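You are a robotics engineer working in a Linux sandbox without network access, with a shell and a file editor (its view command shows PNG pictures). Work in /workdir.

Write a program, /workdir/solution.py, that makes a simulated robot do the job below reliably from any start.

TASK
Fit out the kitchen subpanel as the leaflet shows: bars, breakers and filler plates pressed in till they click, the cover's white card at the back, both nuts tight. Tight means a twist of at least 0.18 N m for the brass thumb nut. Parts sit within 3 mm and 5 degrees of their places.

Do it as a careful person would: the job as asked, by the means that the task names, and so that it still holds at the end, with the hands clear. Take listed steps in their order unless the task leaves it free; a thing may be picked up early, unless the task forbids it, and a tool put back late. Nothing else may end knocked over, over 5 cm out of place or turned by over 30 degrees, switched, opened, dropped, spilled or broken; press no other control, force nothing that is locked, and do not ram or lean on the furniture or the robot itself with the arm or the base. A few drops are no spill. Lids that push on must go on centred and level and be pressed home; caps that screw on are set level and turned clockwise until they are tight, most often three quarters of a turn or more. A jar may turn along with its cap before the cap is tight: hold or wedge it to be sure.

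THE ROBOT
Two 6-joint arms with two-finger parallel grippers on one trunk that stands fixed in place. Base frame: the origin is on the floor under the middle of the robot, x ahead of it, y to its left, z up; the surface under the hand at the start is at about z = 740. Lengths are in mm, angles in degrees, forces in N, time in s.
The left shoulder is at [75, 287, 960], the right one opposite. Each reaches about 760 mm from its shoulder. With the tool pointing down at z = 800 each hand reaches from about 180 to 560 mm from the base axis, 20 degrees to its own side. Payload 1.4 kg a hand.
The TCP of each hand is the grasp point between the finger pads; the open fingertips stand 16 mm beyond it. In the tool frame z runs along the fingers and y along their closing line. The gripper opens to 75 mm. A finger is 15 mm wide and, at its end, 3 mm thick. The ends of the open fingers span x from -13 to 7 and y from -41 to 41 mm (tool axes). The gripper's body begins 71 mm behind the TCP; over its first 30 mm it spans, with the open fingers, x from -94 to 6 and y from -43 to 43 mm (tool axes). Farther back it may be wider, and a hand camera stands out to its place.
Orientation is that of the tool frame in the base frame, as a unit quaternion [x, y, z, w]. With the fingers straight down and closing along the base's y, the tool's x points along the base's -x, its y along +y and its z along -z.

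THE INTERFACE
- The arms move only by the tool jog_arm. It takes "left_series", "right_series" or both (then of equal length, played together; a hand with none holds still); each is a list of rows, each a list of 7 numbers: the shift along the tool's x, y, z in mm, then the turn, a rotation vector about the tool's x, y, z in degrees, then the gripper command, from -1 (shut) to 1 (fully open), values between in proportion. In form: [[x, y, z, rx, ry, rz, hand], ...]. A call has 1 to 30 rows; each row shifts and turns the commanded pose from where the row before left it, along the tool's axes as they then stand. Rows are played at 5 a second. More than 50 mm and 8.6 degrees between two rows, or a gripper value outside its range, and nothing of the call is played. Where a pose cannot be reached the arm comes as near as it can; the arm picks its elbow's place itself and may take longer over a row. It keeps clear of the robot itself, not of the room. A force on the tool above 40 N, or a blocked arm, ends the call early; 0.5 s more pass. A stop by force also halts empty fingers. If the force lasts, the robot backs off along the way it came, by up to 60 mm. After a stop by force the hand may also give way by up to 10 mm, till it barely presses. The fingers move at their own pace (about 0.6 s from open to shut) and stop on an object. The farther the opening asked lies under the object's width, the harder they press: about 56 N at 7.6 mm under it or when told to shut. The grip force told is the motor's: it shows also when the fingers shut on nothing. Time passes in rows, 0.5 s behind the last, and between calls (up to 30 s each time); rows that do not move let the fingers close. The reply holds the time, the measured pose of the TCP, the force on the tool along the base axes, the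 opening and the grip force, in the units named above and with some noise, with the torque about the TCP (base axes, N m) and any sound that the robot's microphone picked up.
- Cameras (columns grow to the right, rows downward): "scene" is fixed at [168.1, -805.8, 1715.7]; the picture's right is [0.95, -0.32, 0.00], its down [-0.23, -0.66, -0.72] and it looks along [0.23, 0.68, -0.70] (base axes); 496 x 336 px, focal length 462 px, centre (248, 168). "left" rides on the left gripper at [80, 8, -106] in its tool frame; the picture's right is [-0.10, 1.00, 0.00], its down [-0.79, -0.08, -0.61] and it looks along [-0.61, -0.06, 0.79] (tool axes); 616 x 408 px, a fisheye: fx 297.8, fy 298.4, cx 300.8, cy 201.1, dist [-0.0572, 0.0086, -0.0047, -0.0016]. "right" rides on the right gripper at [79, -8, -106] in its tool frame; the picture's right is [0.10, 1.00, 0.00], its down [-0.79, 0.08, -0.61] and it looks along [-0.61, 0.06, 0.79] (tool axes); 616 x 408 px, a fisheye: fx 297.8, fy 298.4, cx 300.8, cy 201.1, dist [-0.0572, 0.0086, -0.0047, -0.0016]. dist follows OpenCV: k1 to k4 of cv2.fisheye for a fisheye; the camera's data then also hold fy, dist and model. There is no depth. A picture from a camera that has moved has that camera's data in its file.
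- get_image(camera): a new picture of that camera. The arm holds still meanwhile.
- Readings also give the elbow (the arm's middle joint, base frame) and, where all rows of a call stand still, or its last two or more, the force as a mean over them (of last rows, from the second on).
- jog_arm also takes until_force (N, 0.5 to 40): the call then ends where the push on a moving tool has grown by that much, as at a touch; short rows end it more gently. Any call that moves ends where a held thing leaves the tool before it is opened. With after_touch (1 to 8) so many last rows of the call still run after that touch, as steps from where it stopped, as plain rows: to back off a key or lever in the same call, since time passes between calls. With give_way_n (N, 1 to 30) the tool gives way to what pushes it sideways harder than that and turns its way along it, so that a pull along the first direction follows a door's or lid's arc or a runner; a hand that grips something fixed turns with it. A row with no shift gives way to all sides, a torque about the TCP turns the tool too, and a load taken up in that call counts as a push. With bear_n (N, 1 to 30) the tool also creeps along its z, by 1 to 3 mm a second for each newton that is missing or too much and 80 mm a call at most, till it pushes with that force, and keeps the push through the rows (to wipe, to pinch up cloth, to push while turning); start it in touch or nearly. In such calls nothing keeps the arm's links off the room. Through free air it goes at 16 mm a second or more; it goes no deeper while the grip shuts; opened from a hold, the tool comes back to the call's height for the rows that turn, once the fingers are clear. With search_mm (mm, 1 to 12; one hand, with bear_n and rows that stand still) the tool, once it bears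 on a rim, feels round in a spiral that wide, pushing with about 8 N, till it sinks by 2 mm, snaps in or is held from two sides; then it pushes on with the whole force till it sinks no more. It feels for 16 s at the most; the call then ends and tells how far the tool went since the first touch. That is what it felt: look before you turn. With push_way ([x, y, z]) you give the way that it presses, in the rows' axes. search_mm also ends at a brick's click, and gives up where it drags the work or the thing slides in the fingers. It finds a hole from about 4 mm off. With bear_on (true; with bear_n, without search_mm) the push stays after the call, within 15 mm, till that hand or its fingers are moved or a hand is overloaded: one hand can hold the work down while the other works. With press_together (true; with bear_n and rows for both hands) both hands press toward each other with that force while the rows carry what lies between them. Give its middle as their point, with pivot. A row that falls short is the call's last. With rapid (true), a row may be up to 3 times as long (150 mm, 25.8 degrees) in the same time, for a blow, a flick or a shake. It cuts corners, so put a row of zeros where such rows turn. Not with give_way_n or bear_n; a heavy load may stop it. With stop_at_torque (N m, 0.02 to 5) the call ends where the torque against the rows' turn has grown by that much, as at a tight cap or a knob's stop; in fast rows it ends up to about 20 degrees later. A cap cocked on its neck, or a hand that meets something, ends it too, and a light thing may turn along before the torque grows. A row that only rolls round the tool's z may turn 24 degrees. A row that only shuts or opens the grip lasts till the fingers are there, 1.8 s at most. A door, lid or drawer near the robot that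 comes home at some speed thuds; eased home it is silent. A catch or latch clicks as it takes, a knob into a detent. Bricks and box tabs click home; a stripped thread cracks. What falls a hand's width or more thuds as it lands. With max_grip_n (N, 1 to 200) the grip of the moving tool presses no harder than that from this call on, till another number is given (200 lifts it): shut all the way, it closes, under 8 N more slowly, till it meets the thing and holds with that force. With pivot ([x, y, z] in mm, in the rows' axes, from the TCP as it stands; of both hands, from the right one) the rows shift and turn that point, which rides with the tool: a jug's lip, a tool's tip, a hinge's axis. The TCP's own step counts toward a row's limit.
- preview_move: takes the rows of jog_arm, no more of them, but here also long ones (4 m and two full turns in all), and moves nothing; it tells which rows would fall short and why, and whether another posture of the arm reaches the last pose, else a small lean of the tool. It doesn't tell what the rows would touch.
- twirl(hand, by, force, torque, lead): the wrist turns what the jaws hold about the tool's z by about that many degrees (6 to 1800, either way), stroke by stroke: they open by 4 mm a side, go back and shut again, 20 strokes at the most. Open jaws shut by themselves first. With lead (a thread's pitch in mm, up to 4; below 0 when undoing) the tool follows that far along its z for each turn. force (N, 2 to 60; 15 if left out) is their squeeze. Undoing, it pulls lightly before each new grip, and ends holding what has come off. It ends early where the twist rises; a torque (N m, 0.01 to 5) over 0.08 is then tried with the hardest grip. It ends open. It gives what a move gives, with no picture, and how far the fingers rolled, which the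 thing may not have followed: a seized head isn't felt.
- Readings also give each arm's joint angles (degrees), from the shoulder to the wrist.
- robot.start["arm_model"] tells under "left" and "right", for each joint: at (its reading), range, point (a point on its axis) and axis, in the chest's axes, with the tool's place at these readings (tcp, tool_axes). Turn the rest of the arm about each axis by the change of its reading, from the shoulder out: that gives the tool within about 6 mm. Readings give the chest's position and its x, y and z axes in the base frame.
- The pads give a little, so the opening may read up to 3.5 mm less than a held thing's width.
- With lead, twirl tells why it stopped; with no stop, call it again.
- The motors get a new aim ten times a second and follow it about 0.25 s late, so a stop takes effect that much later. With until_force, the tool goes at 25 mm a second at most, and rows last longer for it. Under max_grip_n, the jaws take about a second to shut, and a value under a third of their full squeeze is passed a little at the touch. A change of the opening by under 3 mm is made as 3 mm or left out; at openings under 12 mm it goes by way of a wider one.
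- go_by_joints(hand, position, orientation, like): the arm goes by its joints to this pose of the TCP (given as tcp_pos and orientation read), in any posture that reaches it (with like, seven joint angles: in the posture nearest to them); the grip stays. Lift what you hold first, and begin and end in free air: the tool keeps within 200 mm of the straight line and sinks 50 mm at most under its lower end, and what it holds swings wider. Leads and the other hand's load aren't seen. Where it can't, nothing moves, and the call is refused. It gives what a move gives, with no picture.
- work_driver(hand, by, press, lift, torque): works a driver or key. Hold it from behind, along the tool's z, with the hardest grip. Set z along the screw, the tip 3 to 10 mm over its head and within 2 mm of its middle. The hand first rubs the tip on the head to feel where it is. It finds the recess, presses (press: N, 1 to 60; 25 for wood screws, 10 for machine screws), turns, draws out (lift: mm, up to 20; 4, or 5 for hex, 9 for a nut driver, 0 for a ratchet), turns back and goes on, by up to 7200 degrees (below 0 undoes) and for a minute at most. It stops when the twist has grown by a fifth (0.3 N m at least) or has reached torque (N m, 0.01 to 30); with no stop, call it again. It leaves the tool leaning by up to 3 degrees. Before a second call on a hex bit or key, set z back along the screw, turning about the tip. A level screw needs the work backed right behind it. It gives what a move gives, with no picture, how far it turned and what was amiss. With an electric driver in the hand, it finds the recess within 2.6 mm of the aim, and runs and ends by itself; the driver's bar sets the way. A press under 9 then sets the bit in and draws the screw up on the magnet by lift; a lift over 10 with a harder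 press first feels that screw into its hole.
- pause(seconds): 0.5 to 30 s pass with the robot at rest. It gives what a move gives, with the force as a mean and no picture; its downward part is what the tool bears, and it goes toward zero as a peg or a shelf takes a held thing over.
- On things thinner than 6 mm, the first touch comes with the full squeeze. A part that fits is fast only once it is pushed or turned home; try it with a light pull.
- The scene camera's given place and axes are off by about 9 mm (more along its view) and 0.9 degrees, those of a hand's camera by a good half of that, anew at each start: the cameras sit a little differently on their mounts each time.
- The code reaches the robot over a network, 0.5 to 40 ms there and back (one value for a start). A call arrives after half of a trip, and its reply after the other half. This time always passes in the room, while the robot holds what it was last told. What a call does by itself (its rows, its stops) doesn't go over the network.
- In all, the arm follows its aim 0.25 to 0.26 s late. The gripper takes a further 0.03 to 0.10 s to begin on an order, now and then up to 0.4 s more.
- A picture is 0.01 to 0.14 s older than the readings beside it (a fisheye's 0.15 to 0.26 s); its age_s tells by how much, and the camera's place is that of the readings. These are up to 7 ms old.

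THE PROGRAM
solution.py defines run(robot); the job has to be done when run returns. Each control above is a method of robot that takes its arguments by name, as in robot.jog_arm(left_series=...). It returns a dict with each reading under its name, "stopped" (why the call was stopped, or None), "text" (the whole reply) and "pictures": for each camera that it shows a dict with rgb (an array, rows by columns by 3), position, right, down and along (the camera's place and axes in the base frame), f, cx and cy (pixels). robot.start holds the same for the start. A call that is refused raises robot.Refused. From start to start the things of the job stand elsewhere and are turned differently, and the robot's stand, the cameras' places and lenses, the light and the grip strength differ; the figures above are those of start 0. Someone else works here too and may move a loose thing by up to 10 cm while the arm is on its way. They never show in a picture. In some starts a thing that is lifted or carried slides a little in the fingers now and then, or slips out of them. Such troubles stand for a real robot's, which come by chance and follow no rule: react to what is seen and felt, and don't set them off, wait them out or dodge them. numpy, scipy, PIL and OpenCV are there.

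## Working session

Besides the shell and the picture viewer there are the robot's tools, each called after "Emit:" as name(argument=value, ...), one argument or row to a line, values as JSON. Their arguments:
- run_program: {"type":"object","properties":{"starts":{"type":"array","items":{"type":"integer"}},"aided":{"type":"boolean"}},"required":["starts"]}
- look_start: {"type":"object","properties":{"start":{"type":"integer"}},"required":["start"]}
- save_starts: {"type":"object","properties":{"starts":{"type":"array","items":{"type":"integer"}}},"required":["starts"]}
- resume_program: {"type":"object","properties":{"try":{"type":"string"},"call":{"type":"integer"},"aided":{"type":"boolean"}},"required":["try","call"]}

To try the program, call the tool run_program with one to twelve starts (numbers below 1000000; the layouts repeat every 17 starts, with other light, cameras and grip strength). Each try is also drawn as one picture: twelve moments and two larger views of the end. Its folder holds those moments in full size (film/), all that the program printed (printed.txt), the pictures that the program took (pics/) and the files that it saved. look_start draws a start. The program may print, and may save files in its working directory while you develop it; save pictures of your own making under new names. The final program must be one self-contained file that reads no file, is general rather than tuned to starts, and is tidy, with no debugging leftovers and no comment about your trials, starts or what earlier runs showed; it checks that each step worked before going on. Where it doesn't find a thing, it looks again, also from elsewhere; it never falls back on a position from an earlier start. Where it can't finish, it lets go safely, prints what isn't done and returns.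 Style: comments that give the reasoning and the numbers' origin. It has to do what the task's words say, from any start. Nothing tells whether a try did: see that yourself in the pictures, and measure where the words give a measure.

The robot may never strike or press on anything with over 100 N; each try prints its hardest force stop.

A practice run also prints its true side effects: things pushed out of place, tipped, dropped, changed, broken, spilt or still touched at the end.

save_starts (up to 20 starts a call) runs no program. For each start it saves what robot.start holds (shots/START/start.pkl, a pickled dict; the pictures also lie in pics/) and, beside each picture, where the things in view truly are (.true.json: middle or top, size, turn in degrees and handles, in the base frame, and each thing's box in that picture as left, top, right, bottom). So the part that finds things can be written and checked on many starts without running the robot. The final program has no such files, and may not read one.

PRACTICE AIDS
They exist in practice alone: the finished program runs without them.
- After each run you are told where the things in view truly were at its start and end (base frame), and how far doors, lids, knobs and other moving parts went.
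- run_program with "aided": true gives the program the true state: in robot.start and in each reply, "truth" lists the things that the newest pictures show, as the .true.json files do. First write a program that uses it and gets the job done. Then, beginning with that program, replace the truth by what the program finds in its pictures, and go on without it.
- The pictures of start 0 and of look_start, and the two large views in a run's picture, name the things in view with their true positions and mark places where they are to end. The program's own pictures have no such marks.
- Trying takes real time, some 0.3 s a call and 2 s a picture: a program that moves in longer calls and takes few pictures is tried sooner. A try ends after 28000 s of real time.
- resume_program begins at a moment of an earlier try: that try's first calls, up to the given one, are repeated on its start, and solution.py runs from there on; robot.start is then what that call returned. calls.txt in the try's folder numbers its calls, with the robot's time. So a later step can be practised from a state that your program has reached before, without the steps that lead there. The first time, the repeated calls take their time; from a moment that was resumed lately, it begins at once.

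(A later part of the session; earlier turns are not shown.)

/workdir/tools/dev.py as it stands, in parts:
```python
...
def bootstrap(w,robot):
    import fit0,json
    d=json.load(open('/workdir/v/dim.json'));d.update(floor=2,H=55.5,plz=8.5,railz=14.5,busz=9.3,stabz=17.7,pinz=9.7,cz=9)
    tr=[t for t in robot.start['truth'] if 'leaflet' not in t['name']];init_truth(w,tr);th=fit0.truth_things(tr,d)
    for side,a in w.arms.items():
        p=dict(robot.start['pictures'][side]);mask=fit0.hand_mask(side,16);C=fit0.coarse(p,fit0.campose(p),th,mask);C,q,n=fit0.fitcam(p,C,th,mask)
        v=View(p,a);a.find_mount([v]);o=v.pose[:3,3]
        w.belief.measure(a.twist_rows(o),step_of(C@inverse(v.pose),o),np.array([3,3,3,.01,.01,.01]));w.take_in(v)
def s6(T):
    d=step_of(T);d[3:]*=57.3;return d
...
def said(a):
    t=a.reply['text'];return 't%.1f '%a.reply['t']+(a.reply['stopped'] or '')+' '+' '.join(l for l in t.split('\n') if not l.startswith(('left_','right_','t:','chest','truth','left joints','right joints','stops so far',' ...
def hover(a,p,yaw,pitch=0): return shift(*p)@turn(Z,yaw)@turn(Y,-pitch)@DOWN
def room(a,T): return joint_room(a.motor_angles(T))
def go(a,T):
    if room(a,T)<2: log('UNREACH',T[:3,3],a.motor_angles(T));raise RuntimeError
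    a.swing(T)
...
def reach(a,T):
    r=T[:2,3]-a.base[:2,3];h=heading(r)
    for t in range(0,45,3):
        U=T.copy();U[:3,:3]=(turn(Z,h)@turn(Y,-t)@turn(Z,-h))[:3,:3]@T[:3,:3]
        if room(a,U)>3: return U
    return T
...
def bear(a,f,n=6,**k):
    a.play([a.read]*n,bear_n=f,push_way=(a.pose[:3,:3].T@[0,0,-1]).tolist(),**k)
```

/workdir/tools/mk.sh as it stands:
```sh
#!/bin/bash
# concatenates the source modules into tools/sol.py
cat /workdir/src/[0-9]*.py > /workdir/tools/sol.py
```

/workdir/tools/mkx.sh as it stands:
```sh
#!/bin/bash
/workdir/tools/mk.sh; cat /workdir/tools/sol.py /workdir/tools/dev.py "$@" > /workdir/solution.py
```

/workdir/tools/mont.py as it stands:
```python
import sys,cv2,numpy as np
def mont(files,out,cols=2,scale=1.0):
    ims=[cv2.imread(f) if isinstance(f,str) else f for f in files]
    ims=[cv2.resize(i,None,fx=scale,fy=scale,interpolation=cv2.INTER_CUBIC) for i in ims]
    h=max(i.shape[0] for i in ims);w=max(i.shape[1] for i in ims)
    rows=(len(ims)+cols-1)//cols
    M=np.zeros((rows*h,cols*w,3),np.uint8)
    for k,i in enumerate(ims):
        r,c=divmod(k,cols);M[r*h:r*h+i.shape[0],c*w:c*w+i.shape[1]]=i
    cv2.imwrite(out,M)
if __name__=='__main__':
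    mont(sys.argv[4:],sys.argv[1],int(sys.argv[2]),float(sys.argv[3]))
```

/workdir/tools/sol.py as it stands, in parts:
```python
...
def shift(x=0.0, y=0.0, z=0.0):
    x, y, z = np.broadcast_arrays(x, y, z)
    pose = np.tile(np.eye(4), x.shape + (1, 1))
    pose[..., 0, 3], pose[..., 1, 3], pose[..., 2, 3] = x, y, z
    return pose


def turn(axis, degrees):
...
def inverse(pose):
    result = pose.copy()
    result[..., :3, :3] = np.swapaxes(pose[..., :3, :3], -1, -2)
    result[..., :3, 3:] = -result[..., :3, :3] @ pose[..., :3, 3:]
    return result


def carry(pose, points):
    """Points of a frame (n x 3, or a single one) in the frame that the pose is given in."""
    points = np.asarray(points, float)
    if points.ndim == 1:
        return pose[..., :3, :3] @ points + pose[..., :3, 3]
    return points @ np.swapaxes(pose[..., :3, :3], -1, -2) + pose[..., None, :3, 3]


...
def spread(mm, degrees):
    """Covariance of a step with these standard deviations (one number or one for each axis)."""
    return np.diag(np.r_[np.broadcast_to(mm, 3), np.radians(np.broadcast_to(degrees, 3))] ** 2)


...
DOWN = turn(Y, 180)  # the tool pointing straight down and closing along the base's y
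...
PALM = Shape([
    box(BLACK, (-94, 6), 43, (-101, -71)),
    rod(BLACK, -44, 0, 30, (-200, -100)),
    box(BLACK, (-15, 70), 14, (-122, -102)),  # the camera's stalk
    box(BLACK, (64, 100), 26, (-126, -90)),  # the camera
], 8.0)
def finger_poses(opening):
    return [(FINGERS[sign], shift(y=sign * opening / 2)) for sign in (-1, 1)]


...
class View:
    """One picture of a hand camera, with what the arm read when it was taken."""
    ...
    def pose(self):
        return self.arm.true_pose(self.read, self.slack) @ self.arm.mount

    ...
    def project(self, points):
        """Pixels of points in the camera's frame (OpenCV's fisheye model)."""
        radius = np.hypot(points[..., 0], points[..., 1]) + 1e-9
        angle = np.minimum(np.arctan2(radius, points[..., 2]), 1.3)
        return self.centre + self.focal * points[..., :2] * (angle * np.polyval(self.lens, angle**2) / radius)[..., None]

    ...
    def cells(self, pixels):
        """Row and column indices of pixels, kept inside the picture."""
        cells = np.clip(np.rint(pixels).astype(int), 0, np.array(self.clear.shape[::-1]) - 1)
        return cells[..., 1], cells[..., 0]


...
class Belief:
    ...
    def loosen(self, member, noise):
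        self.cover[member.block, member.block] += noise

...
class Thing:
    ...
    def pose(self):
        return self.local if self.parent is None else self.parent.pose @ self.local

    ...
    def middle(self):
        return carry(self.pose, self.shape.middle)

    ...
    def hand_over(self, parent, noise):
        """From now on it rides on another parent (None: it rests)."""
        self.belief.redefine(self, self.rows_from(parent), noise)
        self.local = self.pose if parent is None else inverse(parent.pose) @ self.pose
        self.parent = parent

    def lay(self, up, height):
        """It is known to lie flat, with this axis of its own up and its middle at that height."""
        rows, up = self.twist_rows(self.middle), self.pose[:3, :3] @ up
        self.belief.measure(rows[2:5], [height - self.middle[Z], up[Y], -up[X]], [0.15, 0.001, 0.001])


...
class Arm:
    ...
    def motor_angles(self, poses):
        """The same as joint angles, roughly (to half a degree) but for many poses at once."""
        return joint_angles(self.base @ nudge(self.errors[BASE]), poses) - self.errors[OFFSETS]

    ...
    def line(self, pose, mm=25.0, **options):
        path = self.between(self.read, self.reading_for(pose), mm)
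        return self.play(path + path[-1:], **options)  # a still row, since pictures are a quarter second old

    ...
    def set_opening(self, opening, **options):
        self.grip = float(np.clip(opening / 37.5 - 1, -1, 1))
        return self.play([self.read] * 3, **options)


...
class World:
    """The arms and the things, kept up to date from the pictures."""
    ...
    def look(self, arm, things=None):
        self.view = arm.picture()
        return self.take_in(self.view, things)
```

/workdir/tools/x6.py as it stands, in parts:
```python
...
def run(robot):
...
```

Emit:
run_program(
  starts=[111,112,113,114,115,116,117,118],
  aided=true,
)

```text
start 111: the program ran to its end; ended at 37 s after 24 calls; force stops 0; side effects: none; picture: runs/018_start111/film.png
truly, at the start (base frame, mm): subpanel enclosure middle [408.0, 201.0, 775.0], turned 110.0 degrees; subpanel cover middle [367.0, 568.0, 753.0], turned -75.0 degrees; black double breaker middle [221.0, -18.0, 765.0], turned 180.0 degrees; red single breaker middle [405.0, -17.0, 782.0], turned -90.0 degrees; red single breaker middle [295.0, -150.0, 782.0], turned -90.0 degrees; yellow single breaker middle [405.0, -123.0, 782.0], turned -90.0 degrees; blue single breaker middle [228.0, -122.0, 757.0], turned 180.0 degrees; green single breaker middle [405.0, -70.0, 782.0], turned -90.0 degrees; blue single breaker middle [295.0, -205.0, 782.0], turned -90.0 degrees; white neutral bar middle [480.0, -68.0, 761.0], turned -90.0 degrees; green ground bar middle [520.0, -175.0, 761.0], turned -90.0 degrees; white filler plate middle [397.0, -170.0, 756.0], turned -90.0 degrees; white filler plate middle [397.0, -220.0, 756.0], turned -90.0 degrees; brass thumb nut middle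 [462.0, -185.0, 757.0], turned 66.0 degrees; brass thumb nut middle [523.0, -30.0, 757.0], turned -90.0 degrees; breaker carrier middle [390.0, -115.0, 748.0], turned -90.0 degrees
truly, at the end (base frame, mm): subpanel enclosure middle [408.0, 201.0, 775.0], turned 110.0 degrees; subpanel cover middle [367.0, 568.0, 753.0], turned -75.0 degrees; black double breaker middle [221.0, -18.0, 765.0], turned 180.0 degrees; red single breaker middle [405.0, -17.0, 782.0], turned -90.0 degrees; red single breaker middle [295.0, -150.0, 782.0], turned -90.0 degrees; yellow single breaker middle [405.0, -123.0, 782.0], turned -90.0 degrees; blue single breaker middle [228.0, -122.0, 757.0], turned 180.0 degrees; green single breaker middle [405.0, -70.0, 782.0], turned -90.0 degrees; blue single breaker middle [295.0, -205.0, 782.0], turned -90.0 degrees; white neutral bar middle [480.0, -68.0, 761.0], turned -90.0 degrees; green ground bar middle [520.0, -175.0, 761.0], turned -90.0 degrees; white filler plate middle [397.0, -170.0, 756.0], turned -90.0 degrees; white filler plate middle [397.0, -220.0, 756.0], turned -90.0 degrees; brass thumb nut middle [462.0, -185.0, 757.0], turned 66.0 degrees; brass thumb nut middle [523.0, -30.0, 757.0], turned -90.0 degrees; breaker carrier middle [390.0, -115.0, 748.0], turned -90.0 degrees

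start 112: the program crashed; ended at 38 s after 24 calls; force stops 0; side effects: none; picture: runs/018_start112/film.png
truly, at the start (base frame, mm): subpanel enclosure middle [441.0, 292.0, 775.0], turned 24.0 degrees; subpanel cover middle [464.0, 626.0, 753.0], turned 97.0 degrees; black double breaker middle [345.0, 73.0, 782.0], turned -90.0 degrees; red single breaker middle [455.0, 83.0, 782.0], turned -90.0 degrees; red single breaker middle [345.0, -50.0, 782.0], turned -90.0 degrees; yellow single breaker middle [455.0, -23.0, 782.0], turned -90.0 degrees; blue single breaker middle [345.0, 5.0, 782.0], turned -90.0 degrees; green single breaker middle [455.0, 30.0, 782.0], turned -90.0 degrees; blue single breaker middle [345.0, -105.0, 782.0], turned -90.0 degrees; white neutral bar middle [530.0, 32.0, 761.0], turned -90.0 degrees; white filler plate middle [447.0, -70.0, 756.0], turned -90.0 degrees; white filler plate middle [464.0, -125.0, 756.0], turned -99.0 degrees; brass thumb nut middle [523.0, -110.0, 757.0], turned -90.0 degrees; brass thumb nut middle [613.0, 112.0, 748.0], turned -174.0 degrees; breaker carrier middle [440.0, -15.0, 748.0], turned -90.0 degrees
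truly, at the end (base frame, mm): subpanel enclosure middle [441.0, 292.0, 775.0], turned 24.0 degrees; subpanel cover middle [464.0, 626.0, 753.0], turned 97.0 degrees; black double breaker middle [345.0, 73.0, 782.0], turned -90.0 degrees; red single breaker middle [455.0, 83.0, 782.0], turned -90.0 degrees; red single breaker middle [345.0, -50.0, 782.0], turned -90.0 degrees; yellow single breaker middle [455.0, -23.0, 782.0], turned -90.0 degrees; blue single breaker middle [345.0, 5.0, 782.0], turned -90.0 degrees; green single breaker middle [455.0, 30.0, 782.0], turned -90.0 degrees; blue single breaker middle [345.0, -105.0, 782.0], turned -90.0 degrees; white neutral bar middle [530.0, 32.0, 761.0], turned -90.0 degrees; green ground bar middle [632.0, -57.0, 751.0], turned 52.0 degrees; white filler plate middle [447.0, -70.0, 756.0], turned -90.0 degrees; white filler plate middle [464.0, -125.0, 756.0], turned -99.0 degrees; brass thumb nut middle [523.0, -110.0, 757.0], turned -90.0 degrees; brass thumb nut middle [613.0, 112.0, 748.0], turned -174.0 degrees; breaker carrier middle [440.0, -15.0, 748.0], turned -90.0 degrees
Traceback (most recent call last):
  File "solution.py", line 955, in run
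    for b in w.arms.values(): b.take_reading(rep)
                              ~~~~~~~~~~~~~~^^^^^
  File "solution.py", line 708, in take_reading
    self.read = make_pose(Rotation.from_quat(reply[self.side + "_orientation"]).as_matrix(), reply[self.side + "_tcp_pos"])
                                             ~~~~~^^^^^^^^^^^^^^^^^^^^^^^^^^^^
KeyError: 'left_orientation'

start 113: the program ran to its end; ended at 37 s after 24 calls; force stops 0; side effects: none; picture: runs/018_start113/film.png
truly, at the start (base frame, mm): subpanel enclosure middle [424.0, 195.0, 775.0], turned -91.0 degrees; subpanel cover middle [458.0, 480.0, 753.0], turned -4.0 degrees; black double breaker middle [345.0, -27.0, 782.0], turned -90.0 degrees; red single breaker middle [419.0, 28.0, 773.0], turned -100.0 degrees; red single breaker middle [345.0, -150.0, 782.0], turned -90.0 degrees; yellow single breaker middle [455.0, -123.0, 782.0], turned -90.0 degrees; blue single breaker middle [284.0, -90.0, 758.0], turned 180.0 degrees; green single breaker middle [455.0, -70.0, 782.0], turned -90.0 degrees; blue single breaker middle [345.0, -205.0, 782.0], turned -90.0 degrees; white neutral bar middle [530.0, -68.0, 761.0], turned -90.0 degrees; green ground bar middle [611.0, -194.0, 755.0], turned -178.0 degrees; white filler plate middle [447.0, -170.0, 756.0], turned -90.0 degrees; white filler plate middle [447.0, -220.0, 756.0], turned -90.0 degrees; brass thumb nut middle [523.0, -210.0, 757.0], turned -90.0 degrees; brass thumb nut middle [573.0, -30.0, 757.0], turned -90.0 degrees; breaker carrier middle [440.0, -115.0, 748.0], turned -90.0 degrees
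truly, at the end (base frame, mm): subpanel enclosure middle [424.0, 195.0, 775.0], turned -91.0 degrees; subpanel cover middle [458.0, 480.0, 753.0], turned -4.0 degrees; black double breaker middle [345.0, -27.0, 782.0], turned -90.0 degrees; red single breaker middle [419.0, 28.0, 773.0], turned -100.0 degrees; red single breaker middle [345.0, -150.0, 782.0], turned -90.0 degrees; yellow single breaker middle [455.0, -123.0, 782.0], turned -90.0 degrees; blue single breaker middle [284.0, -90.0, 758.0], turned 180.0 degrees; green single breaker middle [455.0, -70.0, 782.0], turned -90.0 degrees; blue single breaker middle [345.0, -205.0, 782.0], turned -90.0 degrees; white neutral bar middle [530.0, -68.0, 761.0], turned -90.0 degrees; green ground bar middle [611.0, -194.0, 755.0], turned -178.0 degrees; white filler plate middle [447.0, -170.0, 756.0], turned -90.0 degrees; white filler plate middle [447.0, -220.0, 756.0], turned -90.0 degrees; brass thumb nut middle [523.0, -210.0, 757.0], turned -90.0 degrees; brass thumb nut middle [573.0, -30.0, 757.0], turned -90.0 degrees; breaker carrier middle [440.0, -115.0, 748.0], turned -90.0 degrees

start 114: the program ran to its end; ended at 38 s after 24 calls; force stops 0; side effects: none; picture: runs/018_start114/film.png
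truly, at the start (base frame, mm): subpanel enclosure middle [459.0, 303.0, 775.0], turned 95.0 degrees; subpanel cover middle [453.0, 630.0, 753.0], turned 168.0 degrees; black double breaker middle [279.0, 108.0, 767.0], turned -180.0 degrees; red single breaker middle [455.0, 83.0, 782.0], turned -90.0 degrees; red single breaker middle [345.0, -50.0, 782.0], turned -90.0 degrees; yellow single breaker middle [455.0, -23.0, 782.0], turned -90.0 degrees; blue single breaker middle [345.0, 5.0, 782.0], turned -90.0 degrees; green single breaker middle [455.0, 30.0, 782.0], turned -90.0 degrees; blue single breaker middle [345.0, -105.0, 782.0], turned -90.0 degrees; white neutral bar middle [530.0, 32.0, 761.0], turned -90.0 degrees; green ground bar middle [622.0, -48.0, 753.0], turned -33.0 degrees; white filler plate middle [447.0, -70.0, 756.0], turned -90.0 degrees; white filler plate middle [471.0, -119.0, 756.0], turned 54.0 degrees; brass thumb nut middle [523.0, -110.0, 757.0], turned -90.0 degrees; brass thumb nut middle [573.0, 70.0, 757.0], turned -90.0 degrees; breaker carrier middle [440.0, -15.0, 748.0], turned -90.0 degrees
truly, at the end (base frame, mm): subpanel enclosure middle [459.0, 303.0, 775.0], turned 95.0 degrees; subpanel cover middle [453.0, 630.0, 753.0], turned 168.0 degrees; black double breaker middle [279.0, 108.0, 767.0], turned -180.0 degrees; red single breaker middle [455.0, 83.0, 782.0], turned -90.0 degrees; red single breaker middle [345.0, -50.0, 782.0], turned -90.0 degrees; yellow single breaker middle [455.0, -23.0, 782.0], turned -90.0 degrees; blue single breaker middle [345.0, 5.0, 782.0], turned -90.0 degrees; green single breaker middle [455.0, 30.0, 782.0], turned -90.0 degrees; blue single breaker middle [345.0,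 -105.0, 782.0], turned -90.0 degrees; white neutral bar middle [530.0, 32.0, 761.0], turned -90.0 degrees; green ground bar middle [622.0, -48.0, 753.0], turned -33.0 degrees; white filler plate middle [447.0, -70.0, 756.0], turned -90.0 degrees; white filler plate middle [471.0, -119.0, 756.0], turned 54.0 degrees; brass thumb nut middle [523.0, -110.0, 757.0], turned -90.0 degrees; brass thumb nut middle [573.0, 70.0, 757.0], turned -90.0 degrees; breaker carrier middle [440.0, -15.0, 748.0], turned -90.0 degrees

start 115: the program ran to its end; ended at 38 s after 24 calls; force stops 0; side effects: none; picture: runs/018_start115/film.png
truly, at the start (base frame, mm): subpanel enclosure middle [512.0, 234.0, 775.0], turned -86.0 degrees; subpanel cover middle [453.0, 597.0, 753.0], turned 74.0 degrees; black double breaker middle [324.0, 84.0, 763.0], turned 124.0 degrees; red single breaker middle [505.0, 33.0, 782.0], turned -90.0 degrees; red single breaker middle [395.0, -100.0, 782.0], turned -90.0 degrees; yellow single breaker middle [505.0, -73.0, 782.0], turned -90.0 degrees; blue single breaker middle [395.0, -45.0, 782.0], turned -90.0 degrees; green single breaker middle [505.0, -20.0, 782.0], turned -90.0 degrees; blue single breaker middle [395.0, -155.0, 782.0], turned -90.0 degrees; white neutral bar middle [580.0, -18.0, 761.0], turned -90.0 degrees; green ground bar middle [671.0, -96.0, 753.0], turned -134.0 degrees; white filler plate middle [497.0, -120.0, 756.0], turned -90.0 degrees; white filler plate middle [497.0, -170.0, 756.0], turned -90.0 degrees; brass thumb nut middle [563.0, -156.0, 757.0], turned 138.0 degrees; brass thumb nut middle [683.0, 152.0, 748.0], turned -107.0 degrees; breaker carrier middle [490.0, -65.0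, 748.0], turned -90.0 degrees
truly, at the end (base frame, mm): subpanel enclosure middle [512.0, 234.0, 775.0], turned -86.0 degrees; subpanel cover middle [453.0, 597.0, 753.0], turned 74.0 degrees; black double breaker middle [324.0, 84.0, 763.0], turned 124.0 degrees; red single breaker middle [505.0, 33.0, 782.0], turned -90.0 degrees; red single breaker middle [395.0, -100.0, 782.0], turned -90.0 degrees; yellow single breaker middle [505.0, -73.0, 782.0], turned -90.0 degrees; blue single breaker middle [395.0, -45.0, 782.0], turned -90.0 degrees; green single breaker middle [505.0, -20.0, 782.0], turned -90.0 degrees; blue single breaker middle [395.0, -155.0, 782.0], turned -90.0 degrees; white neutral bar middle [580.0, -18.0, 761.0], turned -90.0 degrees; green ground bar middle [671.0, -96.0, 753.0], turned -134.0 degrees; white filler plate middle [497.0, -120.0, 756.0], turned -90.0 degrees; white filler plate middle [497.0, -170.0, 756.0], turned -90.0 degrees; brass thumb nut middle [563.0, -156.0, 757.0], turned 138.0 degrees; brass thumb nut middle [683.0, 152.0, 748.0], turned -107.0 degrees; breaker carrier middle [490.0, -65.0, 748.0], turned -90.0 degrees

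start 116: the program ran to its end; ended at 38 s after 24 calls; force stops 0; side effects: none; picture: runs/018_start116/film.png
truly, at the start (base frame, mm): subpanel enclosure middle [460.0, 316.0, 775.0], turned 178.0 degrees; subpanel cover middle [461.0, 609.0, 753.0], turned 8.0 degrees; black double breaker middle [347.0, 140.0, 764.0], turned 119.0 degrees; red single breaker middle [461.0, 161.0, 773.0], turned -112.0 degrees; red single breaker middle [395.0, -50.0, 782.0], turned -90.0 degrees; yellow single breaker middle [505.0, -23.0, 782.0], turned -90.0 degrees; blue single breaker middle [322.0, 51.0, 756.0], turned 180.0 degrees; green single breaker middle [505.0, 30.0, 782.0], turned -90.0 degrees; blue single breaker middle [395.0, -105.0, 782.0], turned -90.0 degrees; white neutral bar middle [580.0, 52.0, 757.0], turned -89.0 degrees; green ground bar middle [634.0, -89.0, 757.0], turned 114.0 degrees; white filler plate middle [497.0, -70.0, 756.0], turned -90.0 degrees; white filler plate middle [497.0, -120.0, 756.0], turned -90.0 degrees; brass thumb nut middle [573.0, -110.0, 757.0], turned -90.0 degrees; brass thumb nut middle [664.0, 163.0, 748.0], turned 40.0 degrees; breaker carrier middle [490.0, -15.0, 748.0], turned -90.0 degrees
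truly, at the end (base frame, mm): subpanel enclosure middle [460.0, 316.0, 775.0], turned 178.0 degrees; subpanel cover middle [461.0, 609.0, 753.0], turned 8.0 degrees; black double breaker middle [347.0, 140.0, 764.0], turned 119.0 degrees; red single breaker middle [461.0, 161.0, 773.0], turned -112.0 degrees; red single breaker middle [395.0, -50.0, 782.0], turned -90.0 degrees; yellow single breaker middle [505.0, -23.0, 782.0], turned -90.0 degrees; blue single breaker middle [322.0, 51.0, 756.0], turned 180.0 degrees; green single breaker middle [505.0, 30.0, 782.0], turned -90.0 degrees; blue single breaker middle [395.0, -105.0, 782.0], turned -90.0 degrees; white neutral bar middle [580.0, 52.0, 757.0], turned -89.0 degrees; green ground bar middle [634.0, -89.0, 757.0], turned 114.0 degrees; white filler plate middle [497.0, -70.0, 756.0], turned -90.0 degrees; white filler plate middle [497.0, -120.0, 756.0], turned -90.0 degrees; brass thumb nut middle [573.0, -110.0, 757.0], turned -90.0 degrees; brass thumb nut middle [664.0, 163.0, 748.0], turned 40.0 degrees; breaker carrier middle [490.0, -15.0, 748.0], turned -90.0 degrees

start 117: the program ran to its end; ended at 37 s after 24 calls; force stops 0; side effects: none; picture: runs/018_start117/film.png
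truly, at the start (base frame, mm): subpanel enclosure middle [393.0, 180.0, 775.0], turned -8.0 degrees; subpanel cover middle [388.0, 515.0, 753.0], turned 36.0 degrees; black double breaker middle [283.0, -86.0, 782.0], turned -84.0 degrees; red single breaker middle [391.0, -65.0, 782.0], turned -84.0 degrees; red single breaker middle [295.0, -208.0, 782.0], turned -84.0 degrees; yellow single breaker middle [402.0, -170.0, 782.0], turned -84.0 degrees; blue single breaker middle [289.0, -153.0, 782.0], turned -84.0 degrees; green single breaker middle [396.0, -118.0, 782.0], turned -84.0 degrees; blue single breaker middle [300.0, -263.0, 782.0], turned -84.0 degrees; white neutral bar middle [471.0, -109.0, 761.0], turned -84.0 degrees; green ground bar middle [552.0, -198.0, 755.0], turned -110.0 degrees; white filler plate middle [373.0, -214.0, 756.0], turned 119.0 degrees; white filler plate middle [403.0, -268.0, 756.0], turned -84.0 degrees; brass thumb nut middle [478.0, -250.0, 757.0], turned -84.0 degrees; brass thumb nut middle [556.0, 22.0, 748.0], turned 6.0 degrees; breaker carrier middle [386.0, -164.0, 748.0], turned -84.0 degrees
truly, at the end (base frame, mm): subpanel enclosure middle [393.0, 180.0, 775.0], turned -8.0 degrees; subpanel cover middle [388.0, 515.0, 753.0], turned 36.0 degrees; black double breaker middle [283.0, -86.0, 782.0], turned -84.0 degrees; red single breaker middle [391.0, -65.0, 782.0], turned -84.0 degrees; red single breaker middle [295.0, -208.0, 782.0], turned -84.0 degrees; yellow single breaker middle [402.0, -170.0, 782.0], turned -84.0 degrees; blue single breaker middle [289.0, -153.0, 782.0], turned -84.0 degrees; green single breaker middle [396.0, -118.0, 782.0], turned -84.0 degrees; blue single breaker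 middle [300.0, -263.0, 782.0], turned -84.0 degrees; white neutral bar middle [471.0, -109.0, 761.0], turned -84.0 degrees; green ground bar middle [552.0, -198.0, 755.0], turned -110.0 degrees; white filler plate middle [373.0, -214.0, 756.0], turned 119.0 degrees; white filler plate middle [403.0, -268.0, 756.0], turned -84.0 degrees; brass thumb nut middle [478.0, -250.0, 757.0], turned -84.0 degrees; brass thumb nut middle [556.0, 22.0, 748.0], turned 6.0 degrees; breaker carrier middle [386.0, -164.0, 748.0], turned -84.0 degrees

start 118: the program ran to its end; ended at 38 s after 24 calls; force stops 0; side effects: none; picture: runs/018_start118/film.png
truly, at the start (base frame, mm): subpanel enclosure middle [498.0, 238.0, 775.0], turned 21.0 degrees; subpanel cover middle [481.0, 610.0, 753.0], turned -109.0 degrees; black double breaker middle [395.0, 23.0, 782.0], turned -90.0 degrees; red single breaker middle [505.0, 33.0, 782.0], turned -90.0 degrees; red single breaker middle [395.0, -100.0, 782.0], turned -90.0 degrees; yellow single breaker middle [505.0, -73.0, 782.0], turned -90.0 degrees; blue single breaker middle [395.0, -45.0, 782.0], turned -90.0 degrees; green single breaker middle [505.0, -20.0, 782.0], turned -90.0 degrees; blue single breaker middle [395.0, -155.0, 782.0], turned -90.0 degrees; white neutral bar middle [580.0, -18.0, 761.0], turned -90.0 degrees; green ground bar middle [627.0, -152.0, 757.0], turned -60.0 degrees; white filler plate middle [497.0, -120.0, 756.0], turned -90.0 degrees; white filler plate middle [497.0, -170.0, 756.0], turned -90.0 degrees; brass thumb nut middle [573.0, -160.0, 757.0], turned -90.0 degrees; brass thumb nut middle [623.0, 20.0, 757.0], turned -90.0 degrees; breaker carrier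 middle [490.0, -65.0, 748.0], turned -90.0 degrees
truly, at the end (base frame, mm): subpanel enclosure middle [498.0, 238.0, 775.0], turned 21.0 degrees; subpanel cover middle [481.0, 610.0, 753.0], turned -109.0 degrees; black double breaker middle [395.0, 23.0, 782.0], turned -90.0 degrees; red single breaker middle [505.0, 33.0, 782.0], turned -90.0 degrees; red single breaker middle [395.0, -100.0, 782.0], turned -90.0 degrees; yellow single breaker middle [505.0, -73.0, 782.0], turned -90.0 degrees; blue single breaker middle [395.0, -45.0, 782.0], turned -90.0 degrees; green single breaker middle [505.0, -20.0, 782.0], turned -90.0 degrees; blue single breaker middle [395.0, -155.0, 782.0], turned -90.0 degrees; white neutral bar middle [580.0, -18.0, 761.0], turned -90.0 degrees; green ground bar middle [627.0, -152.0, 757.0], turned -60.0 degrees; white filler plate middle [497.0, -120.0, 756.0], turned -90.0 degrees; white filler plate middle [497.0, -170.0, 756.0], turned -90.0 degrees; brass thumb nut middle [573.0, -160.0, 757.0], turned -90.0 degrees; brass thumb nut middle [623.0, 20.0, 757.0], turned -90.0 degrees; breaker carrier middle [490.0, -65.0, 748.0], turned -90.0 degrees
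```

```bash
cd /workdir; cat runs/018_start112/log.txt | cut -c1-250
```

```text
cat: runs/018_start112/log.txt: No such file or directory
```

```bash
cd /workdir
python - <<'E'
s=open('tools/x6.py').read()
head,tail=s.split("    if not os.getcwd().endswith('112'): return\n")
open('tools/x6.py','w').write(head)
tail=tail.split("    a=w.arms['right'];a.grip=-1\n")[1]
open('tools/x7.py','w').write("def run(robot):\n    w=World(robot);bootstrap(w,robot);L=w.arms['left'];go(L,hover(L,(330,480,960),35));a=w.arms['right'];a.grip=-1\n"+tail)
E
tools/mkx.sh tools/x7.py
```

```text
(no output)
```

Emit:
run_program(
  starts=[112],
  aided=true,
)

```text
start 112: the program ran to its end; ended at 119 s after 75 calls; force stops 0; side effects: none; picture: runs/019_start112/film.png
truly, at the start (base frame, mm): subpanel enclosure middle [441.0, 292.0, 775.0], turned 24.0 degrees; subpanel cover middle [464.0, 626.0, 753.0], turned 97.0 degrees; black double breaker middle [345.0, 73.0, 782.0], turned -90.0 degrees; red single breaker middle [455.0, 83.0, 782.0], turned -90.0 degrees; red single breaker middle [345.0, -50.0, 782.0], turned -90.0 degrees; yellow single breaker middle [455.0, -23.0, 782.0], turned -90.0 degrees; blue single breaker middle [345.0, 5.0, 782.0], turned -90.0 degrees; green single breaker middle [455.0, 30.0, 782.0], turned -90.0 degrees; blue single breaker middle [345.0, -105.0, 782.0], turned -90.0 degrees; white neutral bar middle [530.0, 32.0, 761.0], turned -90.0 degrees; white filler plate middle [447.0, -70.0, 756.0], turned -90.0 degrees; white filler plate middle [464.0, -125.0, 756.0], turned -99.0 degrees; brass thumb nut middle [523.0, -110.0, 757.0], turned -90.0 degrees; brass thumb nut middle [613.0, 112.0, 748.0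], turned -174.0 degrees; breaker carrier middle [440.0, -15.0, 748.0], turned -90.0 degrees
truly, at the end (base frame, mm): subpanel enclosure middle [441.0, 292.0, 775.0], turned 24.0 degrees; subpanel cover middle [464.0, 626.0, 753.0], turned 97.0 degrees; black double breaker middle [345.0, 73.0, 782.0], turned -90.0 degrees; red single breaker middle [455.0, 83.0, 782.0], turned -90.0 degrees; red single breaker middle [345.0, -50.0, 782.0], turned -90.0 degrees; yellow single breaker middle [455.0, -23.0, 782.0], turned -90.0 degrees; blue single breaker middle [345.0, 5.0, 782.0], turned -90.0 degrees; green single breaker middle [455.0, 30.0, 782.0], turned -90.0 degrees; blue single breaker middle [345.0, -105.0, 782.0], turned -90.0 degrees; white neutral bar middle [530.0, 32.0, 761.0], turned -90.0 degrees; green ground bar middle [632.0, -57.0, 751.0], turned 52.0 degrees; white filler plate middle [447.0, -70.0, 756.0], turned -90.0 degrees; white filler plate middle [464.0, -125.0, 756.0], turned -99.0 degrees; brass thumb nut middle [523.0, -110.0, 757.0], turned -90.0 degrees; brass thumb nut middle [613.0, 112.0, 748.0], turned -174.0 degrees; breaker carrier middle [440.0, -15.0, 748.0], turned -90.0 degrees
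```

```bash
cd /workdir; cat runs/019_start112/log.txt | cut -c1-250
```

```text
0 50 model lowest -21.7 [100. -26. -90.] up [-76.4   0.6 -64.5] tcp h -3.2 [-3.9  0.   1.6] [0.01, 0.02, 0.0] t23.1  
0 60 model lowest -16.1 [100.  26. -90.] up [-86.7  -0.1 -49.9] tcp h 25.7 [-0.8 -0.7  1.2] [0.02, 0.02, -0.05] t31.2  
0 70 model lowest -15.1 [100.  26. -90.] up [-94.4  -0.2 -33.1] tcp h 49.6 [-1.7 -0.1  0.6] [0.01, 0.03, 0.05] t39.3  
45 60 model lowest -13.9 [100.  26. -90.] up [-60.9 -61.2 -50.4] tcp h 17.5 [ 2.4  0.  -1.2] [-0.01, 0.03, 0.02] t48.2  
45 72 model lowest -13.5 [100.  26. -90.] up [-67.4 -67.1 -30.8] tcp h 43.6 [-0.2  0.2  0.7] [-0.02, 0.01, -0.01] t56.3  
90 65 model lowest -0.6 [  6.  43. -71.] up [ -0.2 -92.  -39.3] tcp h 11.1 [-2.2 -0.5  2.1] [0.22, 0.22, 0.14] t65.2  
90 78 model lowest -1.1 [  6.  43. -71.] up [ -0.6 -98.5 -17. ] tcp h 29.2 [-2.1 -1.4  2.8] [0.13, 0.11, 0.01] t73.2  
-90 70 model lowest -18.5 [-94. -43. -71.] up [  0.3  93.9 -34.3] tcp h -2.2 [-1.8  1.1  1.9] [0.01, -0.02, 0.01] t85.5  
110 60 model lowest -2.7 [-94.  43. -71.] up [ 29.6 -82.6 -48. ] tcp h 26.5 [-2.1 -0.6  4.3] [0.16, 0.24, 0.14] t98.4  
slope 45 model lowest 8.4 [-92. -23. -62.] up [ 71.2   0.9 -70.2] tcp h 30.7 [-0.4  0.4  5.4] [0.55, 0.1, -0.03] t108.3  
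slope 58 model lowest 6.8 [-92. -23. -62.] up [ 85.1   1.4 -52.5] tcp h 52.8 [-2.2 -1.3  4.5] [0.5, 0.02, 0.01] t116.6  
skip 90 70 [ 20.5  89.  -38.   -6.3 -58.9  37.6]
```

```bash
cd /workdir/runs/019_start112; python ../../tools/mont.py /workdir/v/a.png 3 0.9 film/0[2-9]*.png film/10*.png; ls film
```

```text
00_0s.png
01_13s.png
02_24s.png
03_31s.png
04_45s.png
05_56s.png
06_68s.png
07_81s.png
08_94s.png
09_100s.png
10_111s.png
11_119s.png
```

View /workdir/v/a.png

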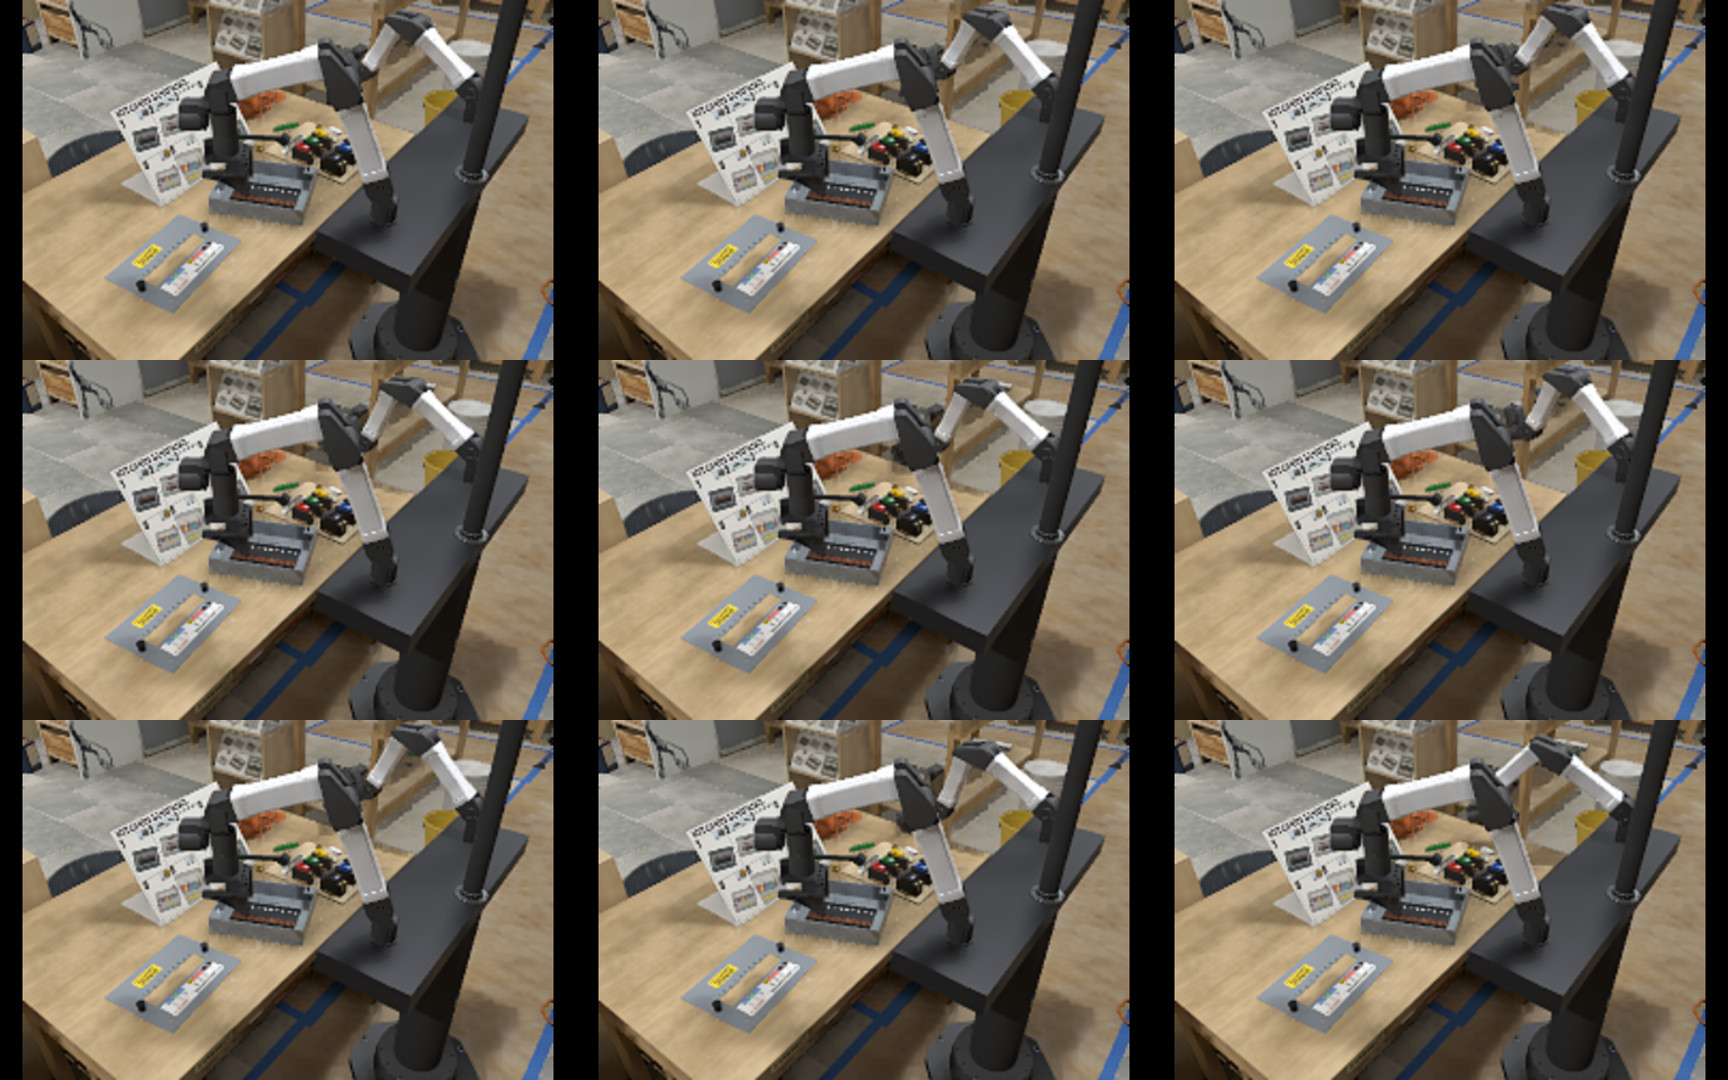

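```bash
cd /workdir; cat > tools/sv.py <<'E'
import glob,pickle,os,sys
os.system('/workdir/tools/mk.sh');exec(open('/workdir/tools/sol.py').read());exec(open('/workdir/tools/dev.py').read())
log=print
from base import truth
class Fake:
    def __init__(s,st): s.start=st
def load(k):
    st,out=pickle.load(open(glob.glob('/workdir/runs/01[78]_start%d/survey.pkl'%(102+k))[0],'rb'))
    w=World(Fake(st));V=[]
    for side,p,op,sl in out:
        a=w.arms[side];a.opening,a.slack=op,sl;V.append(View(p,a))
    return w,V
def ortho(v,z=740,x0=100,x1=1100,y0=-700,y1=1100,s=2.5):
    xs,ys=np.meshgrid(np.arange(x1,x0,-s),np.arange(y1,y0,-s),indexing='ij');P=np.stack([xs,ys,xs*0+z],-1).reshape(-1,3)
    c=carry(inverse(v.pose),P);px=v.project(c);ok=v.clear[v.cells(px)]
    return v.image[v.cells(px)].reshape(*xs.shape,3),(ok/np.linalg.norm(c,axis=1)).reshape(xs.shape)
E
cd tools; python - <<'E'
exec(open('sv.py').read())
ims=[]
for k in (1,10,3,14):
    w,V=load(k);O=[ortho(v) for v in V];W=np.array([o[1] for o in O]);I=np.array([o[0] for o in O]);b=W.argmax(0)
    im=np.take_along_axis(I,b[None,...,None],0)[0]*(W.max(0)>0)[...,None];im=np.ascontiguousarray(im[...,::-1]).astype(np.uint8)
    for x in range(200,1100,200): cv2.putText(im,str(x),(0,int((1100-x)/2.5)),0,.4,(0,0,255));im[int((1100-x)/2.5),::6]=(0,0,255)
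    for y in range(-600,1100,200): cv2.putText(im,str(y),(int((1100-y)/2.5),10),0,.4,(0,0,255));im[::6,int((1100-y)/2.5)]=(0,0,255)
    ims.append(im)
cv2.imwrite('../v/a.png',np.vstack([np.hstack(ims[:2]),np.hstack(ims[2:])]))
w,V=load(14);cv2.imwrite('../v/b.png',cv2.resize(np.vstack([np.hstack([v.image[:300,:,::-1] for v in V[2+3*i:5+3*i]]) for i in range(4)]),None,fx=.85,fy=.85,interpolation=cv2.INTER_AREA))
E
```

```text
[ WARN:0@5.251] global loadsave.cpp:1063 imwrite_ Unsupported depth image for selected encoder is fallbacked to CV_8U.
```

View /workdir/v/a.png

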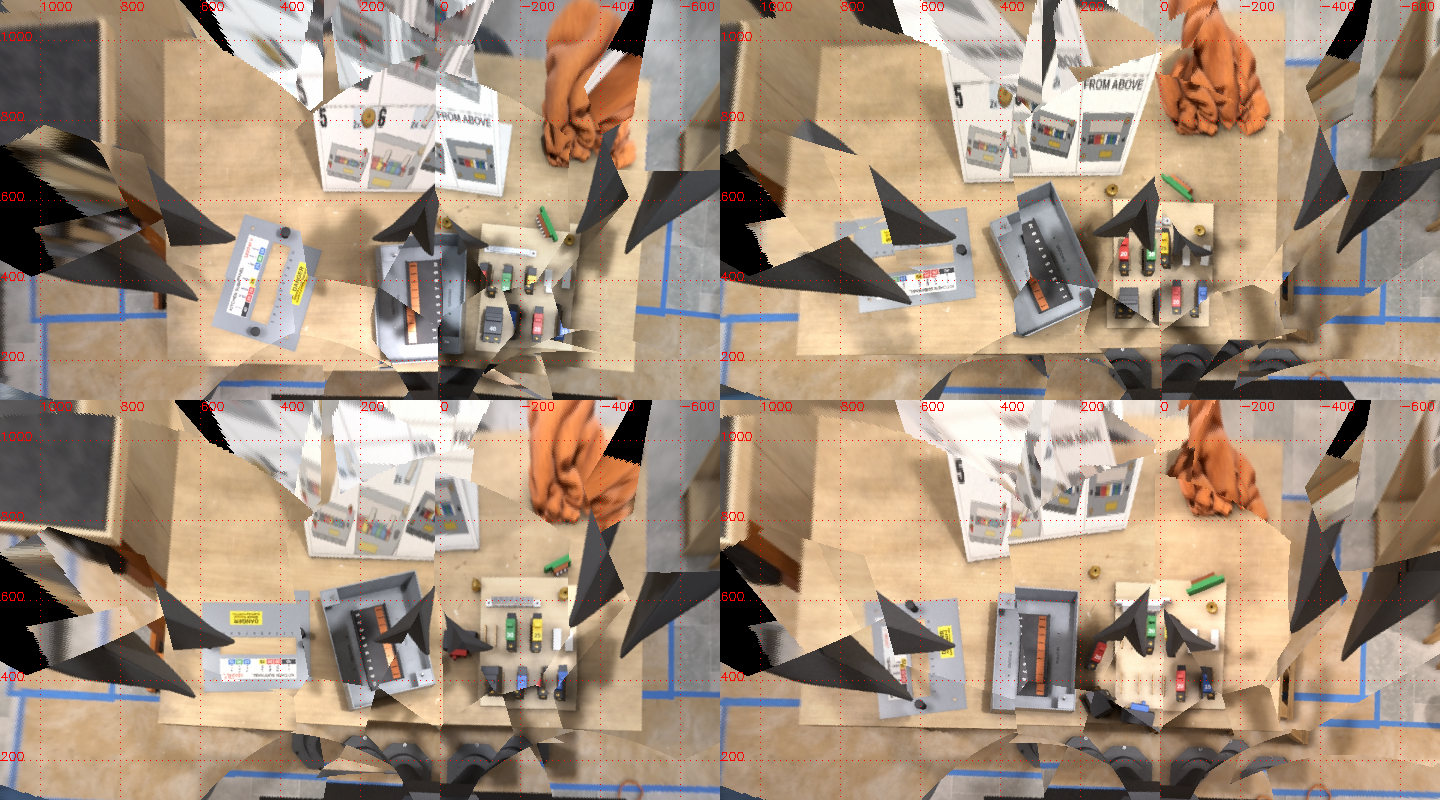

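View /workdir/v/b.png

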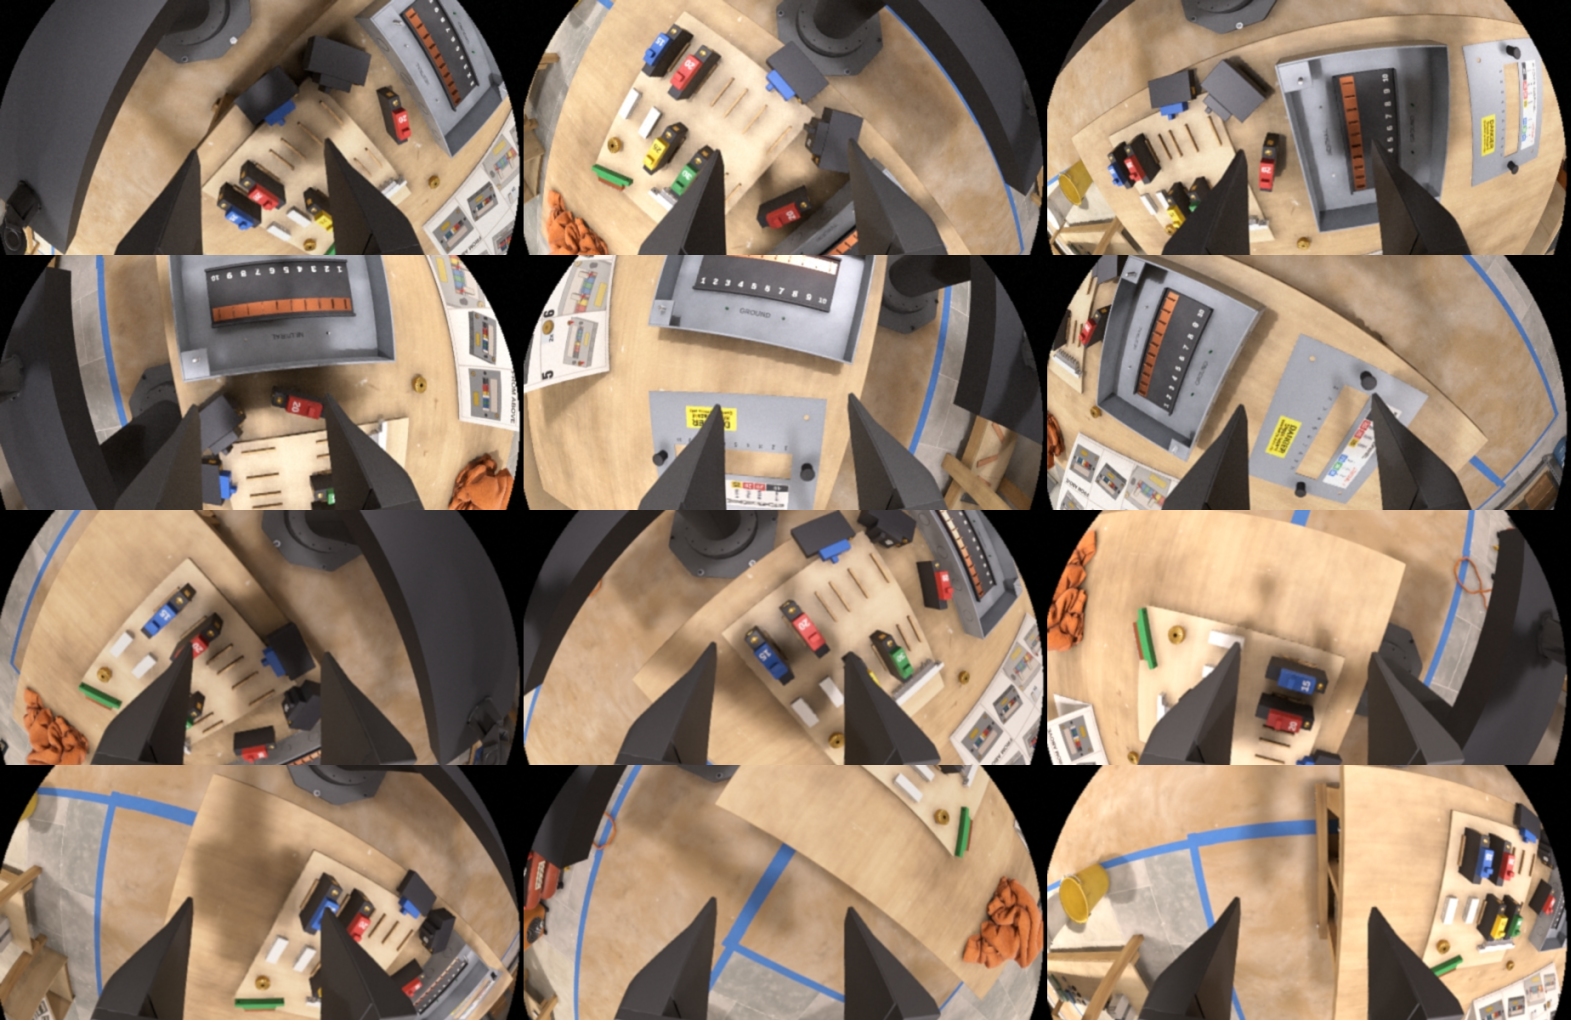

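```bash
cd /workdir
cat > tools/x7.py <<'E'
def run(robot):
    S0=int(os.getcwd().split('start')[-1])
    w=World(robot);bootstrap(w,robot);R=w.arms['right'];go(R,hover(R,(330,-400,960),-15));a=w.arms['left'];C=w.cover
    for p,yaw,pit in (((330,150,930),-30,0),((400,250,900),-70,10),((400,350,880),80,0),((400,450,880),30,20)):
        go(a,hover(a,p,yaw,pit));w.look(a)
    if S0==107:
      a.grip=-1;pts=np.vstack([PALM.corners]+[carry(p,s.corners) for s,p in finger_poses(0)])
      for roll,tilt,r in ((0,45,645),(0,52,660),(0,60,660),(0,72,660),(45,62,660),(45,75,660),(-45,70,660),(-90,72,660)):
        T=a.base@turn(Z,34)@shift(r,0,740-960)@turn(Y,-tilt)@turn(Z,roll)@DOWN
        low=carry(T,pts)[:,2].min()-740
        if room(a,shift(z=22-low)@T)<2: log('skip',roll,tilt,a.motor_angles(T));continue
        go(a,reach(a,shift(z=60-low)@T));w.look(a);a.line(shift(z=22-low)@T);bear(a,5,18)
        P=carry(a.pose,pts);i=P[:,2].argmin();log(roll,tilt,'model lowest %.1f'%(P[i,2]-740),pts[i],'up',a.pose[2,:3]*100,'tcp h %.1f'%(a.pose[2,3]-740),a.force,a.reply['left_torque'],said(a))
        bear(a,1,4);a.line(reach(a,shift(z=40)@a.pose))
      return
    for k in (90,70,50,25,0):
        Gs=[shift(s*120,0,20)@turn(Z,f+k)@DOWN for s in (-1,1) for f in (0,180)];G=max(Gs,key=lambda G:min(room(a,C.pose@G),12)-np.linalg.norm((C.pose@G)[:2,3]-(60,300))/100)
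        T=lambda h:shift(z=h)@C.pose@G
        a.grip=.2;go(a,reach(a,T(80)));w.belief.loosen(C,spread([3,3,0],[0,0,1]));w.look(a);a.line(T(25));w.look(a);a.line(T(2));a.line(T(0));a.set_opening(0);C.hand_over(a,spread(1.5,1.5));p0=a.pose;log('angle',90-k,a.opening,a.reply['left_grip_force'])
        for h in (15,30,50,50,50):
            a.line(shift(z=h)@p0,10);w.belief.loosen(C,spread(1,3));f=w.look(a);log('  ',h,s6(G@C.local),'%.0f'%(C.middle[2]-753),a.reply['left_torque'],a.opening,'%.2f'%f[C].match,said(a))
        a.line(shift(z=5)@p0,10);bear(a,3,5);bear(a,1,3);a.set_opening(45);C.hand_over(None,spread(3,3));C.lay(np.array([0,0,1.]),753);a.line(shift(z=50)@a.pose);w.look(a)
E
tools/mkx.sh tools/x7.py
```

```text
(no output)
```

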